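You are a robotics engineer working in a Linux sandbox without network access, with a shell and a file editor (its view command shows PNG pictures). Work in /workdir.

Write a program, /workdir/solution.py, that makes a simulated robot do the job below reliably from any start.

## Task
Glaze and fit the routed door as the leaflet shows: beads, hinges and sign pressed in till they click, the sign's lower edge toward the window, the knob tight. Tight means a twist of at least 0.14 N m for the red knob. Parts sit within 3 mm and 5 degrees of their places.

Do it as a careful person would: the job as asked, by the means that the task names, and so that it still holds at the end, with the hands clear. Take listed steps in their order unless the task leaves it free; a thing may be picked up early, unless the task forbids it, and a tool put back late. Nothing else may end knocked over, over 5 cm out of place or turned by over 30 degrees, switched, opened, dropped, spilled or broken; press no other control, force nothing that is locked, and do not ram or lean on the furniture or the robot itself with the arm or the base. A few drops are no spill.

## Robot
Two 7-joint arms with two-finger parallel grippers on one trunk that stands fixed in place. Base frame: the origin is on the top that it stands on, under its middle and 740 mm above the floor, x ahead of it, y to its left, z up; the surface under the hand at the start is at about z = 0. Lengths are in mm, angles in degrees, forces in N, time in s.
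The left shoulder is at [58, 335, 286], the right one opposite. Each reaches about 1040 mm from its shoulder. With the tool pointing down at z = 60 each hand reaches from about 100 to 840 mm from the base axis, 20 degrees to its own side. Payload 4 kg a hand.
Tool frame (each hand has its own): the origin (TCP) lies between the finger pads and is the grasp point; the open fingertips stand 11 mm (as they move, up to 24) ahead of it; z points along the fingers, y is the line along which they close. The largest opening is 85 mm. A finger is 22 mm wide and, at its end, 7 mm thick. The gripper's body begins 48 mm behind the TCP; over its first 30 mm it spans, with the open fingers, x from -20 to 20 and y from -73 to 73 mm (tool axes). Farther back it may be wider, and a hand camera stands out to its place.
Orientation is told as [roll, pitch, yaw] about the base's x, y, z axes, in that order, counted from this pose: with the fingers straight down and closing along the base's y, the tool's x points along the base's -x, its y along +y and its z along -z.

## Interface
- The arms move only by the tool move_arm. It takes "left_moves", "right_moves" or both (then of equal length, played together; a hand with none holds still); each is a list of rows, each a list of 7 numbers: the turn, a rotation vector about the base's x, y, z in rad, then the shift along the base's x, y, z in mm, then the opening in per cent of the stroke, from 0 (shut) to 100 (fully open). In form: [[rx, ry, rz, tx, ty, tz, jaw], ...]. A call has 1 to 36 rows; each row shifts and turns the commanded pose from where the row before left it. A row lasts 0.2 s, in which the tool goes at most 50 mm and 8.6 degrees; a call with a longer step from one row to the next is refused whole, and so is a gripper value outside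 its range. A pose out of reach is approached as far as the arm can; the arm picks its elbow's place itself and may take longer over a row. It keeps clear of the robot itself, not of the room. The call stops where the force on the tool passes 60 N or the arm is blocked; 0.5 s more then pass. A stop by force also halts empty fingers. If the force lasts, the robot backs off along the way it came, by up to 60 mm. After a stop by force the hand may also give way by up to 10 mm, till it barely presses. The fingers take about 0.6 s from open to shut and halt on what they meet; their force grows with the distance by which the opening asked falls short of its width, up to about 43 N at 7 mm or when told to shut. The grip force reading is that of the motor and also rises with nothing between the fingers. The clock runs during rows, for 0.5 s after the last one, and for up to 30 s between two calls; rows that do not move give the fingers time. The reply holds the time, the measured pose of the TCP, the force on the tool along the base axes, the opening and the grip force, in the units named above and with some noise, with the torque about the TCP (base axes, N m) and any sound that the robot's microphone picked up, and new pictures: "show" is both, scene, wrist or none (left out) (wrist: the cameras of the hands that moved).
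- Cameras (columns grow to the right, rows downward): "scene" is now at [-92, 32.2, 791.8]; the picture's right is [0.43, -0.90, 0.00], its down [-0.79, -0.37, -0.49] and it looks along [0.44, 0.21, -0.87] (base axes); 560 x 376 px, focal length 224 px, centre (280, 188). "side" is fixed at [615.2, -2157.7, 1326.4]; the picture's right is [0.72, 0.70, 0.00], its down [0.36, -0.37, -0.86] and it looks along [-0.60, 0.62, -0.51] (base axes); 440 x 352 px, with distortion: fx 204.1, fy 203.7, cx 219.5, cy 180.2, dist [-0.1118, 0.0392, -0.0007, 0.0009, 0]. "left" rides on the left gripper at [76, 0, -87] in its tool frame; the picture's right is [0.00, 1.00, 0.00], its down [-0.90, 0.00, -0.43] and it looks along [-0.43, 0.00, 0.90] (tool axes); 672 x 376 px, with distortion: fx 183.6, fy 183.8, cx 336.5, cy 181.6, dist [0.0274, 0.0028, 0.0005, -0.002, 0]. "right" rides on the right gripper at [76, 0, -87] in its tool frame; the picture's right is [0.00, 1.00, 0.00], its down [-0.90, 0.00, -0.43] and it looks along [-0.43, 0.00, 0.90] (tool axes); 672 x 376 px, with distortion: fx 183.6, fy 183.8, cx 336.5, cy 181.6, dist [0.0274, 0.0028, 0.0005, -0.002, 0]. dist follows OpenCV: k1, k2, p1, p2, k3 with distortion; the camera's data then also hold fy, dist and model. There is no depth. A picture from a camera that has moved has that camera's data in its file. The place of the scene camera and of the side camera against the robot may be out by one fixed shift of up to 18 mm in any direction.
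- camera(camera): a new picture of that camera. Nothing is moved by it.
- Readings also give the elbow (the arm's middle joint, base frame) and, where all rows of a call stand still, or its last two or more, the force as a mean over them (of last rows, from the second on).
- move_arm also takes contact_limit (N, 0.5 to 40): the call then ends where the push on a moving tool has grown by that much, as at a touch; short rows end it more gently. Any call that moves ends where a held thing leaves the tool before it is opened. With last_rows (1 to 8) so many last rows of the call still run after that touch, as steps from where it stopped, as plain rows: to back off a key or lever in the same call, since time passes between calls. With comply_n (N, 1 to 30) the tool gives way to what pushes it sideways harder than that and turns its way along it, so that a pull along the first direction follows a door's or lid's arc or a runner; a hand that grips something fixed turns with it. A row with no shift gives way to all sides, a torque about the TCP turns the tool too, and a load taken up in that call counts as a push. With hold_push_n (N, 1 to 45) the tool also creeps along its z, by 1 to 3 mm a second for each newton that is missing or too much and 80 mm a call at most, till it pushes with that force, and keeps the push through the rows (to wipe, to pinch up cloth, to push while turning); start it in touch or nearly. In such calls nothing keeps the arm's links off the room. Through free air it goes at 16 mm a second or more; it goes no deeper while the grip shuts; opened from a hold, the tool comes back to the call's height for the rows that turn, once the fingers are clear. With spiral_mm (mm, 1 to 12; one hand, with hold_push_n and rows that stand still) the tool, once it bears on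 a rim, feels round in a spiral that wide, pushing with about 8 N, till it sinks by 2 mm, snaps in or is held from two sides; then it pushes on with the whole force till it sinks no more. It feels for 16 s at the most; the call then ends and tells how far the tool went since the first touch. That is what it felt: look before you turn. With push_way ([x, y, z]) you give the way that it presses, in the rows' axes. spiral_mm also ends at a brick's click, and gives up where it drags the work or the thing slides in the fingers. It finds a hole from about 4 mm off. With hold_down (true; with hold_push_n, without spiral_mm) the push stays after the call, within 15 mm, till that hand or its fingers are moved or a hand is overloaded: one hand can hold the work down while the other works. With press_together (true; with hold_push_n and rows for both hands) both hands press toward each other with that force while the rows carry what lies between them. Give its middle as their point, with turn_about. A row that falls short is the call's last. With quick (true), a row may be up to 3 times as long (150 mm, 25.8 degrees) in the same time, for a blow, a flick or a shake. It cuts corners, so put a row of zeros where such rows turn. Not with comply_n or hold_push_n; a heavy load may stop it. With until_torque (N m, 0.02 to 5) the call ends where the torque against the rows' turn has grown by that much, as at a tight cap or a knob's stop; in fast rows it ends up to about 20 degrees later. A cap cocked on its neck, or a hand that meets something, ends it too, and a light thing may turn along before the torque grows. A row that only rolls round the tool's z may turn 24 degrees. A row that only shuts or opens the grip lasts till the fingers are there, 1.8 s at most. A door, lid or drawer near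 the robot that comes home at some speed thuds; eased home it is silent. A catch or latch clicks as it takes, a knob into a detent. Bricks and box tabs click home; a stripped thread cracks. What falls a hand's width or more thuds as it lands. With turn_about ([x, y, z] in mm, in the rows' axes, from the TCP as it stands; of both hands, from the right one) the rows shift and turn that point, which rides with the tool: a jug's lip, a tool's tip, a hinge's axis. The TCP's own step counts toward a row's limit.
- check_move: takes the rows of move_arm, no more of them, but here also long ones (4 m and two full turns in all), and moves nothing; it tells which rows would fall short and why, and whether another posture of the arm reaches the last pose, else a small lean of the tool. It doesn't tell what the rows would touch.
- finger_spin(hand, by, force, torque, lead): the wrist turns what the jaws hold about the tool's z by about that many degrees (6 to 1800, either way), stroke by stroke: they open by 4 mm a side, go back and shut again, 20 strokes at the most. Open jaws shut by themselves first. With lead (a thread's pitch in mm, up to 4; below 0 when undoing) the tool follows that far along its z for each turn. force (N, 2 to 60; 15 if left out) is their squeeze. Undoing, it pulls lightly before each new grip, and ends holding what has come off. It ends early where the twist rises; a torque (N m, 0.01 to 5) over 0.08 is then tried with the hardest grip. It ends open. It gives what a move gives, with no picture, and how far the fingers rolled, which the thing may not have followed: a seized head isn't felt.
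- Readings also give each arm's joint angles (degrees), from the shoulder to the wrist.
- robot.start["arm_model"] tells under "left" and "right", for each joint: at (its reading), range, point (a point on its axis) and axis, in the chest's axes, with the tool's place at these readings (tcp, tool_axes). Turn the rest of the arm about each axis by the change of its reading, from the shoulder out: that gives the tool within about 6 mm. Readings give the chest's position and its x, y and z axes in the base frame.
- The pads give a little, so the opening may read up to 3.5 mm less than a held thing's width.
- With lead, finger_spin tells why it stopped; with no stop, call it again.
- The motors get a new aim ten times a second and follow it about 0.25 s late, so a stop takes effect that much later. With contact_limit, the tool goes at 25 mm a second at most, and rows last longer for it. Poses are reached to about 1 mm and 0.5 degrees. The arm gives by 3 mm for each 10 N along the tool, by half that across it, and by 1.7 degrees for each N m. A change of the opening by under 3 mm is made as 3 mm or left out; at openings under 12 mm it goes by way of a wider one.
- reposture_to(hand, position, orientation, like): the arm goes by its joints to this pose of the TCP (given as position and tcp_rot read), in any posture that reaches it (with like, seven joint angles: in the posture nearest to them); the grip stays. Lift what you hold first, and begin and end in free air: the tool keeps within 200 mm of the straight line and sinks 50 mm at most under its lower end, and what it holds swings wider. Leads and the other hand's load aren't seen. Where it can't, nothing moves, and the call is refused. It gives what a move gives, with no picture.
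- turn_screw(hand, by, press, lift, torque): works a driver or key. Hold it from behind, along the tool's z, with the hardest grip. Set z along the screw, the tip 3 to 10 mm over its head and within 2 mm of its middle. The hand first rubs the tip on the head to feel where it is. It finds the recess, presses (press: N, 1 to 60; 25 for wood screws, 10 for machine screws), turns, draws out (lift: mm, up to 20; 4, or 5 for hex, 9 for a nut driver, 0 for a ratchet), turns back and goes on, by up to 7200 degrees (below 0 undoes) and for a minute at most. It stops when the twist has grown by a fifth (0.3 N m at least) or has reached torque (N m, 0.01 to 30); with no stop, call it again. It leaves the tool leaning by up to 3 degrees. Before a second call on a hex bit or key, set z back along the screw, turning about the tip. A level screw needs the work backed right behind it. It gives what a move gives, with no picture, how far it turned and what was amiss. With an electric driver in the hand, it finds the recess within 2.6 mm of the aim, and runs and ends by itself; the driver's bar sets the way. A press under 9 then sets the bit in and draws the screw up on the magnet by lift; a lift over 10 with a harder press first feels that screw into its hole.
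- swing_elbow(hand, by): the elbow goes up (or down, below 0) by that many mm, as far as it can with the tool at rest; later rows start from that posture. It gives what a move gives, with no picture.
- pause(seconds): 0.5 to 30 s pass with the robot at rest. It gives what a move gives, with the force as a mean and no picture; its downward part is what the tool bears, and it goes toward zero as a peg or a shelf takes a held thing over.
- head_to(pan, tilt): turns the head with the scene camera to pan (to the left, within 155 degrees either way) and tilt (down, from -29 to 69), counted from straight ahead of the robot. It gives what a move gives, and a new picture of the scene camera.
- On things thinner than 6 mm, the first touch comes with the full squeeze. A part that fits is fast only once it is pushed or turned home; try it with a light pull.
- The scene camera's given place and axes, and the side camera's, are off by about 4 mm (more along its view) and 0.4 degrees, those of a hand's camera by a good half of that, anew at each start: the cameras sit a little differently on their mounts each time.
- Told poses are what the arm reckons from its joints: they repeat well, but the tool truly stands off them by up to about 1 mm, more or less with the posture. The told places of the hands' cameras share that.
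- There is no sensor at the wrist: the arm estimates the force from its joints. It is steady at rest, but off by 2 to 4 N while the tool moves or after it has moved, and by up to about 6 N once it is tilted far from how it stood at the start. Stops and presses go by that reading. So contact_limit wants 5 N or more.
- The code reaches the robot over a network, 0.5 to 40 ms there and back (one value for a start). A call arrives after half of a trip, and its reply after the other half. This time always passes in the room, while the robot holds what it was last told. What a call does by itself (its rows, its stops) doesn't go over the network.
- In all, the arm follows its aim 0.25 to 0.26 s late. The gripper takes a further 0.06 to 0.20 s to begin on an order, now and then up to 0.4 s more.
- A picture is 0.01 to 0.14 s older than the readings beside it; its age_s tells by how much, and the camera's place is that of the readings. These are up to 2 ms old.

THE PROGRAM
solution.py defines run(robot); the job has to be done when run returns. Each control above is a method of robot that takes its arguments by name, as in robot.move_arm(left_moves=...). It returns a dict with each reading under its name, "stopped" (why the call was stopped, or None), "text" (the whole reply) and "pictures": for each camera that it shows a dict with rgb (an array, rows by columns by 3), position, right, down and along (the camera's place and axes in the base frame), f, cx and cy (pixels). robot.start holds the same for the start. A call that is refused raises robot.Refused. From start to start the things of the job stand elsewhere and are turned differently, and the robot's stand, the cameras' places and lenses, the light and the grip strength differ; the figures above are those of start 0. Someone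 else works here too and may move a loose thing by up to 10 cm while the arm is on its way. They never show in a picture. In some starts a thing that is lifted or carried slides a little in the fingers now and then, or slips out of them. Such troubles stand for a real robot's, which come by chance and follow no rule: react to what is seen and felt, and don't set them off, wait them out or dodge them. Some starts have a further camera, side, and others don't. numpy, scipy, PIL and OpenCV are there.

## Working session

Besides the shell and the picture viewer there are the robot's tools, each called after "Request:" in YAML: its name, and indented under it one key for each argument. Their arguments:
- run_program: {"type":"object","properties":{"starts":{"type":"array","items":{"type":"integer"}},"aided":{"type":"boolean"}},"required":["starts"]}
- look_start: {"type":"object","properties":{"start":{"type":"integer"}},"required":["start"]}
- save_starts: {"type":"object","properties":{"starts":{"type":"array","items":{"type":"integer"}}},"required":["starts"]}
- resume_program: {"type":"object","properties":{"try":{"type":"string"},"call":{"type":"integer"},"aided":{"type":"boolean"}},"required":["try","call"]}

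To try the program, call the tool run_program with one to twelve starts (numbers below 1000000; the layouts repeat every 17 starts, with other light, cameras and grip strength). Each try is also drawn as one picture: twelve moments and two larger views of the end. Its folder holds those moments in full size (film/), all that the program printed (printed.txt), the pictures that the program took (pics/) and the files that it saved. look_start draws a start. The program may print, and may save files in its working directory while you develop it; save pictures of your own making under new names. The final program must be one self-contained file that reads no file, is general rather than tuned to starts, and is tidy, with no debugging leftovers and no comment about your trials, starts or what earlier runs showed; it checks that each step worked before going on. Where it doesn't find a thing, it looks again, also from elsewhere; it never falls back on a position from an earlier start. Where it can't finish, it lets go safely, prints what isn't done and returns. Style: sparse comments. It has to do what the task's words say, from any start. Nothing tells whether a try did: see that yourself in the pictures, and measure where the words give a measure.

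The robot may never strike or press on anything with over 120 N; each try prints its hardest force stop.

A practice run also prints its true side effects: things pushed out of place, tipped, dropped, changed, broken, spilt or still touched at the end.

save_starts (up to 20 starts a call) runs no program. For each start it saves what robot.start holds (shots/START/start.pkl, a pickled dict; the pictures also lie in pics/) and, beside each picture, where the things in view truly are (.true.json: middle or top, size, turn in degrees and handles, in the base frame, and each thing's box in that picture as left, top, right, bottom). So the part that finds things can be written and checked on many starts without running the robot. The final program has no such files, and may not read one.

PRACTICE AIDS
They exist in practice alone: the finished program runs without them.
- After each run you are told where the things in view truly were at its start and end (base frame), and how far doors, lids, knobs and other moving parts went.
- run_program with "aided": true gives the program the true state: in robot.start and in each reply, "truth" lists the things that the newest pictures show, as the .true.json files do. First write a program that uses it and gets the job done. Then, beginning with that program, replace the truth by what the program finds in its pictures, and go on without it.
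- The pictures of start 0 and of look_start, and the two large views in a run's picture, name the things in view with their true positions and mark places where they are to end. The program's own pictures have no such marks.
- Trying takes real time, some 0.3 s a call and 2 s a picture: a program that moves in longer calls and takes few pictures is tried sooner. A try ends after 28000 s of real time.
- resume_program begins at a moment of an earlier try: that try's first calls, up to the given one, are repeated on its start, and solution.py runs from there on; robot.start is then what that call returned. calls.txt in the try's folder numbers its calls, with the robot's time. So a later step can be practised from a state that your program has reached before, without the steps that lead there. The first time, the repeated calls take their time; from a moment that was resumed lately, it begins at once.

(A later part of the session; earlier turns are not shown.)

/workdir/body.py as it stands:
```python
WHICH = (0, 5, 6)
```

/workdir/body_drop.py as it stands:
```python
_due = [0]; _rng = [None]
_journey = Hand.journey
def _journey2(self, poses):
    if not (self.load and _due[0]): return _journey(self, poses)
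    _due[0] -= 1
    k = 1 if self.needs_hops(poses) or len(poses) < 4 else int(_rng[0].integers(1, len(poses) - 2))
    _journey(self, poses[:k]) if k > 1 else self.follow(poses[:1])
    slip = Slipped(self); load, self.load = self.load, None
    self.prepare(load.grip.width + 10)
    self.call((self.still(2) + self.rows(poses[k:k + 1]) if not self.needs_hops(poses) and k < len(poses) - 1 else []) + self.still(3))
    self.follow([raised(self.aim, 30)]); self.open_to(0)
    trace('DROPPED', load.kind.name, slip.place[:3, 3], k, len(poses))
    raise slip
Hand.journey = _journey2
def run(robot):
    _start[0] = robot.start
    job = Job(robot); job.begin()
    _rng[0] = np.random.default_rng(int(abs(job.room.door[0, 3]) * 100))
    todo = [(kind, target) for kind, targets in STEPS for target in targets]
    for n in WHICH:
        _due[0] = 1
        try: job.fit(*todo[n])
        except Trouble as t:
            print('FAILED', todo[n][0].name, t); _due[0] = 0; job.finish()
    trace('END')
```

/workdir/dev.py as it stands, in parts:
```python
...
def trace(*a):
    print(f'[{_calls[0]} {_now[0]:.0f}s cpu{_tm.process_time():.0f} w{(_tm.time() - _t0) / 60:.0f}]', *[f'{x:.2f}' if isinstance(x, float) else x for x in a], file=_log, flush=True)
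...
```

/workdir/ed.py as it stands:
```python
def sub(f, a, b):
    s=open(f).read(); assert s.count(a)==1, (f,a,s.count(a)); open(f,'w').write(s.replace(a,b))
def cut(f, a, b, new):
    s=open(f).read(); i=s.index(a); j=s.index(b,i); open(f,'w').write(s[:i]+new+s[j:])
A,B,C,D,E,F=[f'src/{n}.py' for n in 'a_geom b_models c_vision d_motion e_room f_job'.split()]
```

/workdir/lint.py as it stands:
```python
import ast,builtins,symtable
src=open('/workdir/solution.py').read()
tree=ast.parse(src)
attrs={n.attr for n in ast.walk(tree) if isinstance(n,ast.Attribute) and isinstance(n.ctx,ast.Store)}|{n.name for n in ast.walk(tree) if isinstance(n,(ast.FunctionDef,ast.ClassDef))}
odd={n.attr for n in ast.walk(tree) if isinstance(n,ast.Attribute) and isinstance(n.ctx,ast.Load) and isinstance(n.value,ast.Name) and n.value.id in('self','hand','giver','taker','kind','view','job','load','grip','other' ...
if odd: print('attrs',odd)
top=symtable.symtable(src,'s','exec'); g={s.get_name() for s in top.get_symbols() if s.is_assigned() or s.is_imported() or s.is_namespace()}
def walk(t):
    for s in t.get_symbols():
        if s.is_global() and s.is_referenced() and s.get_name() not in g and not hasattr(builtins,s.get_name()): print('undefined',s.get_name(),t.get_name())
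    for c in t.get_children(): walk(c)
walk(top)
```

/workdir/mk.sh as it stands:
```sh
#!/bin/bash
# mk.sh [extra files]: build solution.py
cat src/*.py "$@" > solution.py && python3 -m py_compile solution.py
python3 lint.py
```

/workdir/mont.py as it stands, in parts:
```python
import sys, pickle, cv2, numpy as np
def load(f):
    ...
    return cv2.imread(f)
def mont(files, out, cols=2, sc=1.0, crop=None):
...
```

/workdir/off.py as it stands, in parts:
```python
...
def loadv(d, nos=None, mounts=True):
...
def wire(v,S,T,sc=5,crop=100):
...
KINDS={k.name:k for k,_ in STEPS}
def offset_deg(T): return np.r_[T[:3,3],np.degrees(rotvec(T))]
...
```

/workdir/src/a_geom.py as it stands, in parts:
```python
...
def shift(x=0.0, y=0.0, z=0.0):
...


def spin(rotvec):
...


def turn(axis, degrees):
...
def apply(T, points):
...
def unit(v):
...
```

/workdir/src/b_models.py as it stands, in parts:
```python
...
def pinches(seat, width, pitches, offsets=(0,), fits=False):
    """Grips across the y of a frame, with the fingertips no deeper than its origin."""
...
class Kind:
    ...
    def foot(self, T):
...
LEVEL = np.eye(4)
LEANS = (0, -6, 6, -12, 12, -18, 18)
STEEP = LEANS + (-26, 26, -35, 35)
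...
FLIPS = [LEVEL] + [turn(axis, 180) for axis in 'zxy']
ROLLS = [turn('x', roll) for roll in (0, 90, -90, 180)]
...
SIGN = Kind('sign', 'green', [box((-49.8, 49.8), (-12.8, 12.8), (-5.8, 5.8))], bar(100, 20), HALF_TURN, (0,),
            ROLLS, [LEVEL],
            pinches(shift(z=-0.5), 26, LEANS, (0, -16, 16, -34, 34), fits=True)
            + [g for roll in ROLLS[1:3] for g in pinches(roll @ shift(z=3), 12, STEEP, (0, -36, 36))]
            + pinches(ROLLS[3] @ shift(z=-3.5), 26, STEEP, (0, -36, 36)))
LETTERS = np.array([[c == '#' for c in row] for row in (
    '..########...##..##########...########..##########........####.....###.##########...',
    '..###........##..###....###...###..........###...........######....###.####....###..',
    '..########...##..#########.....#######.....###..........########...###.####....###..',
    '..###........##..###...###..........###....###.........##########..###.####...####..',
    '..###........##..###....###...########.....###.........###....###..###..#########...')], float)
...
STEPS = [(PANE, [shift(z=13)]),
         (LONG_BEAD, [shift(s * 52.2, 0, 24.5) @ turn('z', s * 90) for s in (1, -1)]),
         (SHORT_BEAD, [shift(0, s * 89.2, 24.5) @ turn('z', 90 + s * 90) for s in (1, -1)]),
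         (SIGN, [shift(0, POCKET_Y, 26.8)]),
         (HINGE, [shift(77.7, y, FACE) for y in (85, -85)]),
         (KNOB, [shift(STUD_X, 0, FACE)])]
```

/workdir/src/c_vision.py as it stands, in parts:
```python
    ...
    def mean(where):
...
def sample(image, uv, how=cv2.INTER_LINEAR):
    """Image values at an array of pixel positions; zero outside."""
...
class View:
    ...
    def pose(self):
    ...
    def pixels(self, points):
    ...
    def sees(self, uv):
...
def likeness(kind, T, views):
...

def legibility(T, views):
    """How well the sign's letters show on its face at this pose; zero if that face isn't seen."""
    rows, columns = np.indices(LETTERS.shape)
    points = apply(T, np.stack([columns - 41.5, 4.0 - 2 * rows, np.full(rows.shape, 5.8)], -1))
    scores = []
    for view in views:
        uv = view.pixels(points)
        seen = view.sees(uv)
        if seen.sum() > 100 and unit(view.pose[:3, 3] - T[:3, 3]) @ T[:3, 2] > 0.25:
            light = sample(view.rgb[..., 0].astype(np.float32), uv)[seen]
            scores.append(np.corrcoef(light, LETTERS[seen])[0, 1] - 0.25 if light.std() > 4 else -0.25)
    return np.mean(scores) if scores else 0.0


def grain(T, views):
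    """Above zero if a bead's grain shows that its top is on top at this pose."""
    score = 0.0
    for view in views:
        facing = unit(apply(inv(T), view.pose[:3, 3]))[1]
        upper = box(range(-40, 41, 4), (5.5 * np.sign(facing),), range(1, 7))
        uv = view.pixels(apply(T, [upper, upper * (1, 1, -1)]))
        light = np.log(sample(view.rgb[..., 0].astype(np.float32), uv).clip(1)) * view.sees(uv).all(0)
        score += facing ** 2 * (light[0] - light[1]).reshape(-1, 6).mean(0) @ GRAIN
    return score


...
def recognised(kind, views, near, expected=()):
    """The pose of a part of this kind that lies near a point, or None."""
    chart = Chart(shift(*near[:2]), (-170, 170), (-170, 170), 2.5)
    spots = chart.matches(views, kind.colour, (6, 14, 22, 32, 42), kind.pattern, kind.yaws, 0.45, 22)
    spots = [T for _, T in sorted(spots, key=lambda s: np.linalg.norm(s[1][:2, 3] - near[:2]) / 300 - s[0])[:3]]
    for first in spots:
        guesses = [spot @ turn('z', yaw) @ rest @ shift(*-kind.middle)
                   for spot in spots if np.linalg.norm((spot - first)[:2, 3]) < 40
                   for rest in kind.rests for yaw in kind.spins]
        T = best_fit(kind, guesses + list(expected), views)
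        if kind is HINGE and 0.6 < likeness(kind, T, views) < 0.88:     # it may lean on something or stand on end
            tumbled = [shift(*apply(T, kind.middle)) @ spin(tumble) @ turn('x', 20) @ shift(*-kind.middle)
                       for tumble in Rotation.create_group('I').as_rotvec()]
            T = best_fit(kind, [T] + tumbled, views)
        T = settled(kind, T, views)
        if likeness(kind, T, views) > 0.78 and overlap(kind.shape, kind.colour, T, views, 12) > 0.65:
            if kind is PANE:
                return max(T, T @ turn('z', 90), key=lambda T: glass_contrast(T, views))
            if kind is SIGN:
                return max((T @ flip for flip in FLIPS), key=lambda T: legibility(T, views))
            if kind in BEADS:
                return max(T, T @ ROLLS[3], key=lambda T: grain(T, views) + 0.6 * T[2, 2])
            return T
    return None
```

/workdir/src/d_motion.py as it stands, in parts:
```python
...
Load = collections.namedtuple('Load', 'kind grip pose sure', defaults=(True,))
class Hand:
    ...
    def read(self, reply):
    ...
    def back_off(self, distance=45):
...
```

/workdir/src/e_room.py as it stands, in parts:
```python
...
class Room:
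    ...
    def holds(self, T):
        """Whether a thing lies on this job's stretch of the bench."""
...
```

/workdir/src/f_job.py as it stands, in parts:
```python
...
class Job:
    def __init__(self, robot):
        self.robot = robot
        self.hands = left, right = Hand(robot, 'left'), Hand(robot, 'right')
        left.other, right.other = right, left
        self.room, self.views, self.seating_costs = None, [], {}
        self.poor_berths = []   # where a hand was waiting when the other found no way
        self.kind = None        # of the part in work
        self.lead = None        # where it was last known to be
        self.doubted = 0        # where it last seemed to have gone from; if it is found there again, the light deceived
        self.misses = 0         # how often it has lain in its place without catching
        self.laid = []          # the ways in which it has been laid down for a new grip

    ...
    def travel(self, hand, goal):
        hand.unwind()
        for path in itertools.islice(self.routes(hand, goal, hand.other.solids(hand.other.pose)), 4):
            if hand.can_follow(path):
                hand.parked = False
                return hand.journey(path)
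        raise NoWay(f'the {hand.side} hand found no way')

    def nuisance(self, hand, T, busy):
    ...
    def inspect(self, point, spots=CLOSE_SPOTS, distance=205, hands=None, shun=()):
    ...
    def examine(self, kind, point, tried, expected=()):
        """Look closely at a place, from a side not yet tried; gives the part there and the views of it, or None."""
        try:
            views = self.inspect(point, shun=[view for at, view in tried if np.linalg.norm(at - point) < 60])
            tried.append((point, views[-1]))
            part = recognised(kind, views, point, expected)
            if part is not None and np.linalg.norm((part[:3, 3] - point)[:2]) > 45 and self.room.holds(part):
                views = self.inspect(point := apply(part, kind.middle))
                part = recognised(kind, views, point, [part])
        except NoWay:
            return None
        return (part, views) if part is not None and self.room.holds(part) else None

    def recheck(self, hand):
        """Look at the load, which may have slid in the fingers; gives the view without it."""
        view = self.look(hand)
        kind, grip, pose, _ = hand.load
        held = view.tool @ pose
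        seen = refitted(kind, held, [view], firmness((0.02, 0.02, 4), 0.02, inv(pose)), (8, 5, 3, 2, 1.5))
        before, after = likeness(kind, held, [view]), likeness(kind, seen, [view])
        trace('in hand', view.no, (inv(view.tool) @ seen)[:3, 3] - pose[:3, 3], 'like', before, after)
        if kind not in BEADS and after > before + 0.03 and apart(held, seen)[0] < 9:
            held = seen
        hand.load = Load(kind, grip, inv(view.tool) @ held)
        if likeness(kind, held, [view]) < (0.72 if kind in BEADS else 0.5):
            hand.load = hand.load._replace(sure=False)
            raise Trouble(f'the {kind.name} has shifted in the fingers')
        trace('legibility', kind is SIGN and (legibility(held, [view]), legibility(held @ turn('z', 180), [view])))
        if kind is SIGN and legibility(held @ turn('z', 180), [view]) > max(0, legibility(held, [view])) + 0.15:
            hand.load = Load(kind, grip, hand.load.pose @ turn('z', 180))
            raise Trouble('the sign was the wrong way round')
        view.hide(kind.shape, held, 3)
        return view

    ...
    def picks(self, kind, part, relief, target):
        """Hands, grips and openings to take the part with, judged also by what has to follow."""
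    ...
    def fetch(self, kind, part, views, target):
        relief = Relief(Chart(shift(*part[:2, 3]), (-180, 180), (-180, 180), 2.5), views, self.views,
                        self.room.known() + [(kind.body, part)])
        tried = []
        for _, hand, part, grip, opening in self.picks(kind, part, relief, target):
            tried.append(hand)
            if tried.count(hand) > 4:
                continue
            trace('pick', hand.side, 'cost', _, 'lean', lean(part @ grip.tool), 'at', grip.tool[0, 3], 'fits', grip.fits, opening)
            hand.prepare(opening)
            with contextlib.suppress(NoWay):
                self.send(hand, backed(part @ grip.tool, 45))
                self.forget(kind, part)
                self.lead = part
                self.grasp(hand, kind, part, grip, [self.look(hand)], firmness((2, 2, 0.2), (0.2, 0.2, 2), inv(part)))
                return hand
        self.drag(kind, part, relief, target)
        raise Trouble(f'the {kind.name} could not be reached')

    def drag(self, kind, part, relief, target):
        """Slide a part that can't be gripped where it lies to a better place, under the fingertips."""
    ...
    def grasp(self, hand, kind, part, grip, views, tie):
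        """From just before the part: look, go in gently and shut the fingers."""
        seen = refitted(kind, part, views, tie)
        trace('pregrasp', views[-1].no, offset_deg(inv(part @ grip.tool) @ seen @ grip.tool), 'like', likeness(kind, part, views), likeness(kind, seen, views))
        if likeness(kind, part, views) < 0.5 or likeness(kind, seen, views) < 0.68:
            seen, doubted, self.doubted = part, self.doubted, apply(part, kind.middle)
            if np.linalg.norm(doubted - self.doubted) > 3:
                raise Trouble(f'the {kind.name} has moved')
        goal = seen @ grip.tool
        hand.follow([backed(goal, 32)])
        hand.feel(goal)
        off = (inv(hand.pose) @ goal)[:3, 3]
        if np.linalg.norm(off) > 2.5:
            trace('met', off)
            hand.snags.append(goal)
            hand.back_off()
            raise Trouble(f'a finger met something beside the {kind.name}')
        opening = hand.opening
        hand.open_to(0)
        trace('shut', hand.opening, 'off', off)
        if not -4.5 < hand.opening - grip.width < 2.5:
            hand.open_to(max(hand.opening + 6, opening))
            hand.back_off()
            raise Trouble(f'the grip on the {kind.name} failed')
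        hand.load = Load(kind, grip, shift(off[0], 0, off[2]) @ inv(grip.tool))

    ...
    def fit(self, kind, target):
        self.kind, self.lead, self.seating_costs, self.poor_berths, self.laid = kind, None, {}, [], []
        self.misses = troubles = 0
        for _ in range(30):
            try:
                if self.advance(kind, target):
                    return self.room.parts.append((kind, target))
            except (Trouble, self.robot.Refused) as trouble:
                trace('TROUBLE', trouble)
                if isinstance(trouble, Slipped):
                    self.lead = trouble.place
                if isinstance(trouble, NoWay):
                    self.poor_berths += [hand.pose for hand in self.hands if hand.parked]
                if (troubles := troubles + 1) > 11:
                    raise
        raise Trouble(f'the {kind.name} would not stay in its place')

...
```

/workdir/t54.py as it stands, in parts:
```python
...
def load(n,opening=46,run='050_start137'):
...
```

View /workdir/v/a.png

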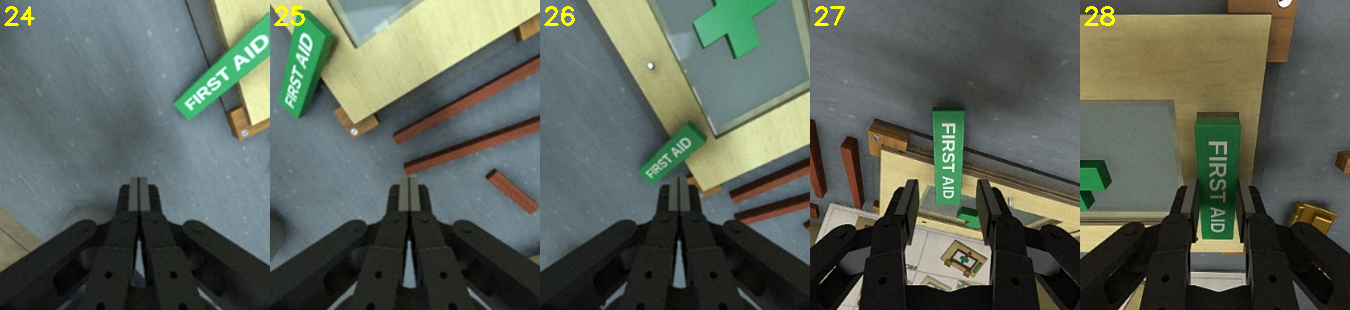

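```bash
cd /workdir && python3 - <<'EOF'
from ed import *
cut(C,'def legibility(T, views):','def grain(T, views):','''def legibility(T, views):
    """How well the sign's letters show on its face at about this pose; zero if that face isn't seen."""
    rows, columns = np.indices(LETTERS.shape)
    points = np.stack([columns - 41.5, 4.0 - 2 * rows, np.full(rows.shape, 5.8)], -1)
    scores = []
    for view in views:
        uv = view.pixels(apply(T, [points + (slide, 0, 0) for slide in range(-3, 4)]))
        seen = view.sees(uv).all(0)
        if seen.sum() > 100 and unit(view.pose[:3, 3] - T[:3, 3]) @ T[:3, 2] > 0.25:
            lights = sample(view.rgb[..., 0].astype(np.float32), uv)[:, seen]
            scores.append(np.corrcoef(LETTERS[seen], lights)[0, 1:].max() - 0.3 if lights.std(1).min() > 4 else -0.3)
    return np.mean(scores) if scores else 0.0


def reading(T, views, trust=0.0):
    """The flip of the sign's pose that agrees best with its letters."""
    return max(FLIPS, key=lambda flip: legibility(T @ flip, views) + trust * (flip is LEVEL))


''')
sub(C,"return max((T @ flip for flip in FLIPS), key=lambda T: legibility(T, views))","return T @ reading(T, views)")
sub(F,'''        if kind is SIGN and legibility(held @ turn('z', 180), [view]) > max(0, legibility(held, [view])) + 0.15:
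            hand.load = Load(kind, grip, hand.load.pose @ turn('z', 180))
''','''        if kind is SIGN and (flip := reading(held, [view], 0.15)) is not LEVEL:
            hand.load = Load(kind, grip, hand.load.pose @ flip)
''')
sub(F,'''            if part is not None and np.linalg.norm((part[:3, 3] - point)[:2]) > 45 and self.room.holds(part):
                views = self.inspect(point := apply(part, kind.middle))
                part = recognised(kind, views, point, [part])
''','''            if part is not None and self.room.holds(part):
                unread = kind is SIGN and not any(legibility(part @ flip, views) for flip in FLIPS)
                if unread or np.linalg.norm((part[:3, 3] - point)[:2]) > 45:
                    views = self.inspect(point := apply(part, kind.middle))
                    part = recognised(kind, views, point, [part])
''')
sub(B,'''            + pinches(ROLLS[3] @ shift(z=-3.5), 26, STEEP, (0, -36, 36)))''','''            + pinches(ROLLS[3] @ shift(z=-3.5), 26, STEEP, (0, -36, 36))
            + pinches(ROLLS[3] @ shift(z=-0.5), 26, LEANS))''')
sub(F,'''        self.laid = []          # the ways''','''        self.bumps = 0          # how often a finger has met something beside it
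        self.laid = []          # the ways''')
sub(F,'''        for _, hand, part, grip, opening in self.picks(kind, part, relief, target):
            tried''','''        for _, hand, part, grip, opening in self.picks(kind, part, relief, target) if self.bumps < 3 else ():
            tried''')
sub(F,'''                return hand
        self.drag(''','''                return hand
        self.bumps = 0
        self.drag(''')
sub(F,'''            hand.snags.append(goal)
            hand.back_off()''','''            self.bumps += 1
            hand.snags.append(goal)
            hand.back_off()''')
sub(F,"self.misses = troubles = 0","self.misses = self.bumps = troubles = 0")
EOF
cat > t63.py <<'EOF'
from off import *
import re
A=[];Bv=[]
for f in sorted(glob.glob('runs/03[4-9]*/trace.txt')+glob.glob('runs/04*/trace.txt')+glob.glob('runs/054*/trace.txt')):
    L=open(f).read().splitlines()
    for i,l in enumerate(L):
        if 'legibility (' in l:
            m=re.search(r'in hand (\d+) \[(.*?)\] like (\S+) (\S+)',L[i-1]); vs=loadv(f[:-10],[int(m[1])])
            if not vs: continue
            v=vs[0]; d=np.array(m[2].split(),float)*(float(m[4])>float(m[3])+.03)
            T=v.tool@shift(*d)@v.rec['load'][1]
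            A.append((round(float(legibility(T,[v])),2),round(float(legibility(T@FLIPS[1],[v])),2),[k for k in range(4) if reading(T,[v],.15) is FLIPS[k]][0],f[5:-10]))
        m=re.search(r'found sign \[(.*?)\] \[(.*?)\] like (\S+) \[(.*?)\]',l)
        if m and '054_start156' not in f and 'start158' not in f:
            vs=loadv(f[:-10],[int(x) for x in m[4].split(',')])
            if not vs: continue
            T=shift(*np.array(m[1].split(),float))@spin(np.radians(np.array(m[2].split(),float)))
            Bv.append(([round(float(legibility(T@k,vs)),2) for k in FLIPS],f[5:-10]))
A.sort(); print(len(A),A[:6],A[-1],max(a[1] for a in A))
Bv.sort(key=lambda b:b[0][0]-max(b[0][1:])); print(len(Bv),*Bv[:8],sep='\n')
EOF
python3 t63.py; grep -n "def reading\|reading(" src/*.py | cut -c1-100
```

```text
46 [(-0.22, -0.27, 2, '054_start158'), (0.13, -0.24, 0, '041_start2003'), (0.2, -0.18, 0, '037_start69'), (0.23, -0.14, 0, '054_start161'), (0.24, -0.17, 0, '054_start153'), (0.25, -0.15, 0, '041_start2004')] (0.53, -0.13, 0, '039_start79') -0.08
85
([0.0, 0.0, -0.29, -0.29], '054_start162')
([0.03, -0.21, 0.0, 0.0], '037_start76')
([0.44, -0.17, 0.0, 0.0], '034_start30')
([0.45, -0.15, 0.0, 0.0], '039_start84')
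([0.46, -0.17, 0.0, 0.0], '041_start2003')
([0.46, -0.15, 0.0, 0.0], '041_start2005')
([0.48, -0.19, 0.0, 0.0], '034_start56')
([0.48, -0.14, 0.0, 0.0], '037_start69')
src/c_vision.py:338:def reading(T, views, trust=0.0):
src/c_vision.py:409:                return T @ reading(T, views)
src/d_motion.py:62:        def reading(name):
src/d_motion.py:64:        self.pose = shift(*reading('position'))
src/d_motion.py:65:        self.pose[:3, :3] = Rotation.from_euler('xyz', reading('tcp_rot'), degree
src/d_motion.py:66:        self.opening, self.joints, self.elbow = float(reading('grip_width')), rea
src/f_job.py:271:        if kind is SIGN and (flip := reading(held, [view], 0.15)) is not LEVEL:
```

```bash
cd /workdir && sed -i 's/def reading(T, views, trust/def readable(T, views, trust/; s/T @ reading(T, views)/T @ readable(T, views)/' src/c_vision.py && sed -i 's/flip := reading(held/flip := readable(held/' src/f_job.py && grep "found sign" runs/037_start76/trace.txt | cut -c1-120; cat > t64.py <<'EOF'
from off import *
import re
ims=[]
for l in open('runs/037_start76/trace.txt'):
    m=re.search(r'found sign \[(.*?)\] \[(.*?)\] like (\S+) \[(.*?)\]',l)
    if m:
        vs=loadv('runs/037_start76',[int(x) for x in m[4].split(',')])
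        T=shift(*np.array(m[1].split(),float))@spin(np.radians(np.array(m[2].split(),float)))
        print([round(float(legibility(T,[v])),2) for v in vs]); ims+=[wire(v,SIGN.shape,T,2,130) for v in vs]
mont(ims,'v/a.png',6,1)
EOF
python3 t64.py
```

```text
[309 448s cpu28 w9] found sign [136.82 -15.53   5.93] [ 30.69 -14.93 -48.06] like 0.95 [42, 43, 44] 
[318 461s cpu34 w9] found sign [136.86 -15.51   5.8 ] [  0.    -0.   -49.53] like 0.98 [45, 46, 47] 
[0.0, 0.05, 0.04]
[0.54, 0.59, 0.58]
```

View /workdir/v/a.png

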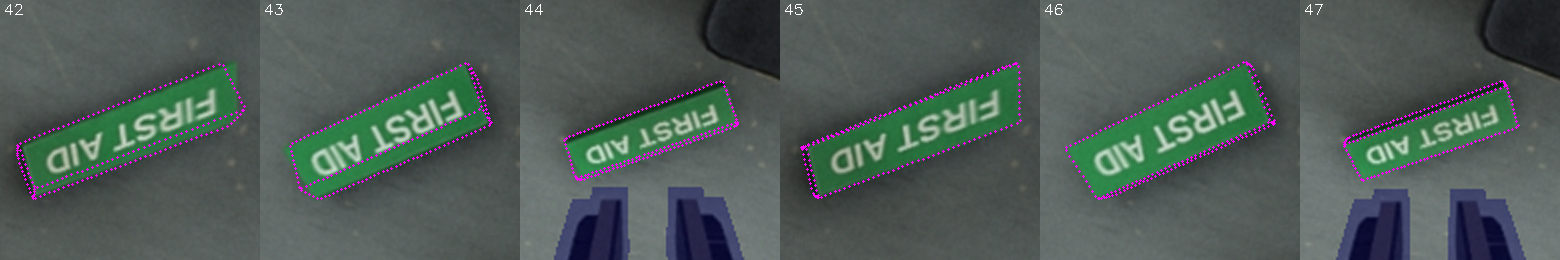

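```bash
cd /workdir && cat > t65.py <<'EOF'
from off import *
import re,off
todo=[(k,t) for k,ts in STEPS for t in ts]
vs=loadv('runs/037_start76',[42,43,44]); T=recognised(SIGN,vs,np.array([137,-15,12.])); print(offset_deg(T),SIGN.foot(T),likeness(SIGN,T,vs))
# how deep under the bench have found parts been?
R=[]
for f in sorted(glob.glob('runs/03[4-9]*/trace.txt')+glob.glob('runs/04*/trace.txt')+glob.glob('runs/05*/trace.txt')):
    for l in open(f):
        m=re.search(r'found ([a-z ]+) \[(.*?)\] \[(.*?)\] like (\S+) \[(.*?)\]',l)
        if m:
            T=shift(*np.array(m[2].split(),float))@spin(np.radians(np.array(m[3].split(),float)))
            R.append((round(float(KINDS[m[1]].foot(T)),1),m[1],f[5:-10],m[5],m[4]))
R.sort(); print(len(R),*R[:10],sep='\n')
EOF
python3 t65.py
```

```text
[136.73 -15.37   5.8    0.    -0.   -49.67] -0.0013080845883717274 0.9701789264413518
720
(-10.1, 'hinge', '044_start99', '514, 515, 516', '0.84')
(-6.5, 'sign', '037_start76', '42, 43, 44', '0.95')
(-4.7, 'long bead', '039_start83', '16, 17, 18', '0.94')
(-4.2, 'hinge', '041_start2014', '47, 48, 49', '0.91')
(-3.7, 'hinge', '037_start71', '75, 76, 77', '0.86')
(-3.3, 'hinge', '037_start76', '50, 51, 52', '0.93')
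(-2.9, 'pane', '054_start159', '11, 12, 13', '0.96')
(-2.6, 'hinge', '034_start57', '53, 54, 55', '0.91')
(-2.4, 'pane', '034_start57', '11, 12, 13', '0.96')
(-2.3, 'hinge', '054_start156', '75, 76, 77', '0.83')
```

```bash
cd /workdir && sed -i 's/        _due\[0\] = 1$/        _due[0] = int(n in DROPS)/; s/default_rng(int(abs(job.room.door\[0, 3\]) \* 100))/default_rng(int(abs(job.room.door[0, 3]) * 1000))/' body_drop.py && printf "WHICH = (0, 1, 2, 3, 5)\nDROPS = (1, 2, 3, 5)\n" > body.py; ./mk.sh dev.py body_drop.py body.py
```

```text
(no output)
```

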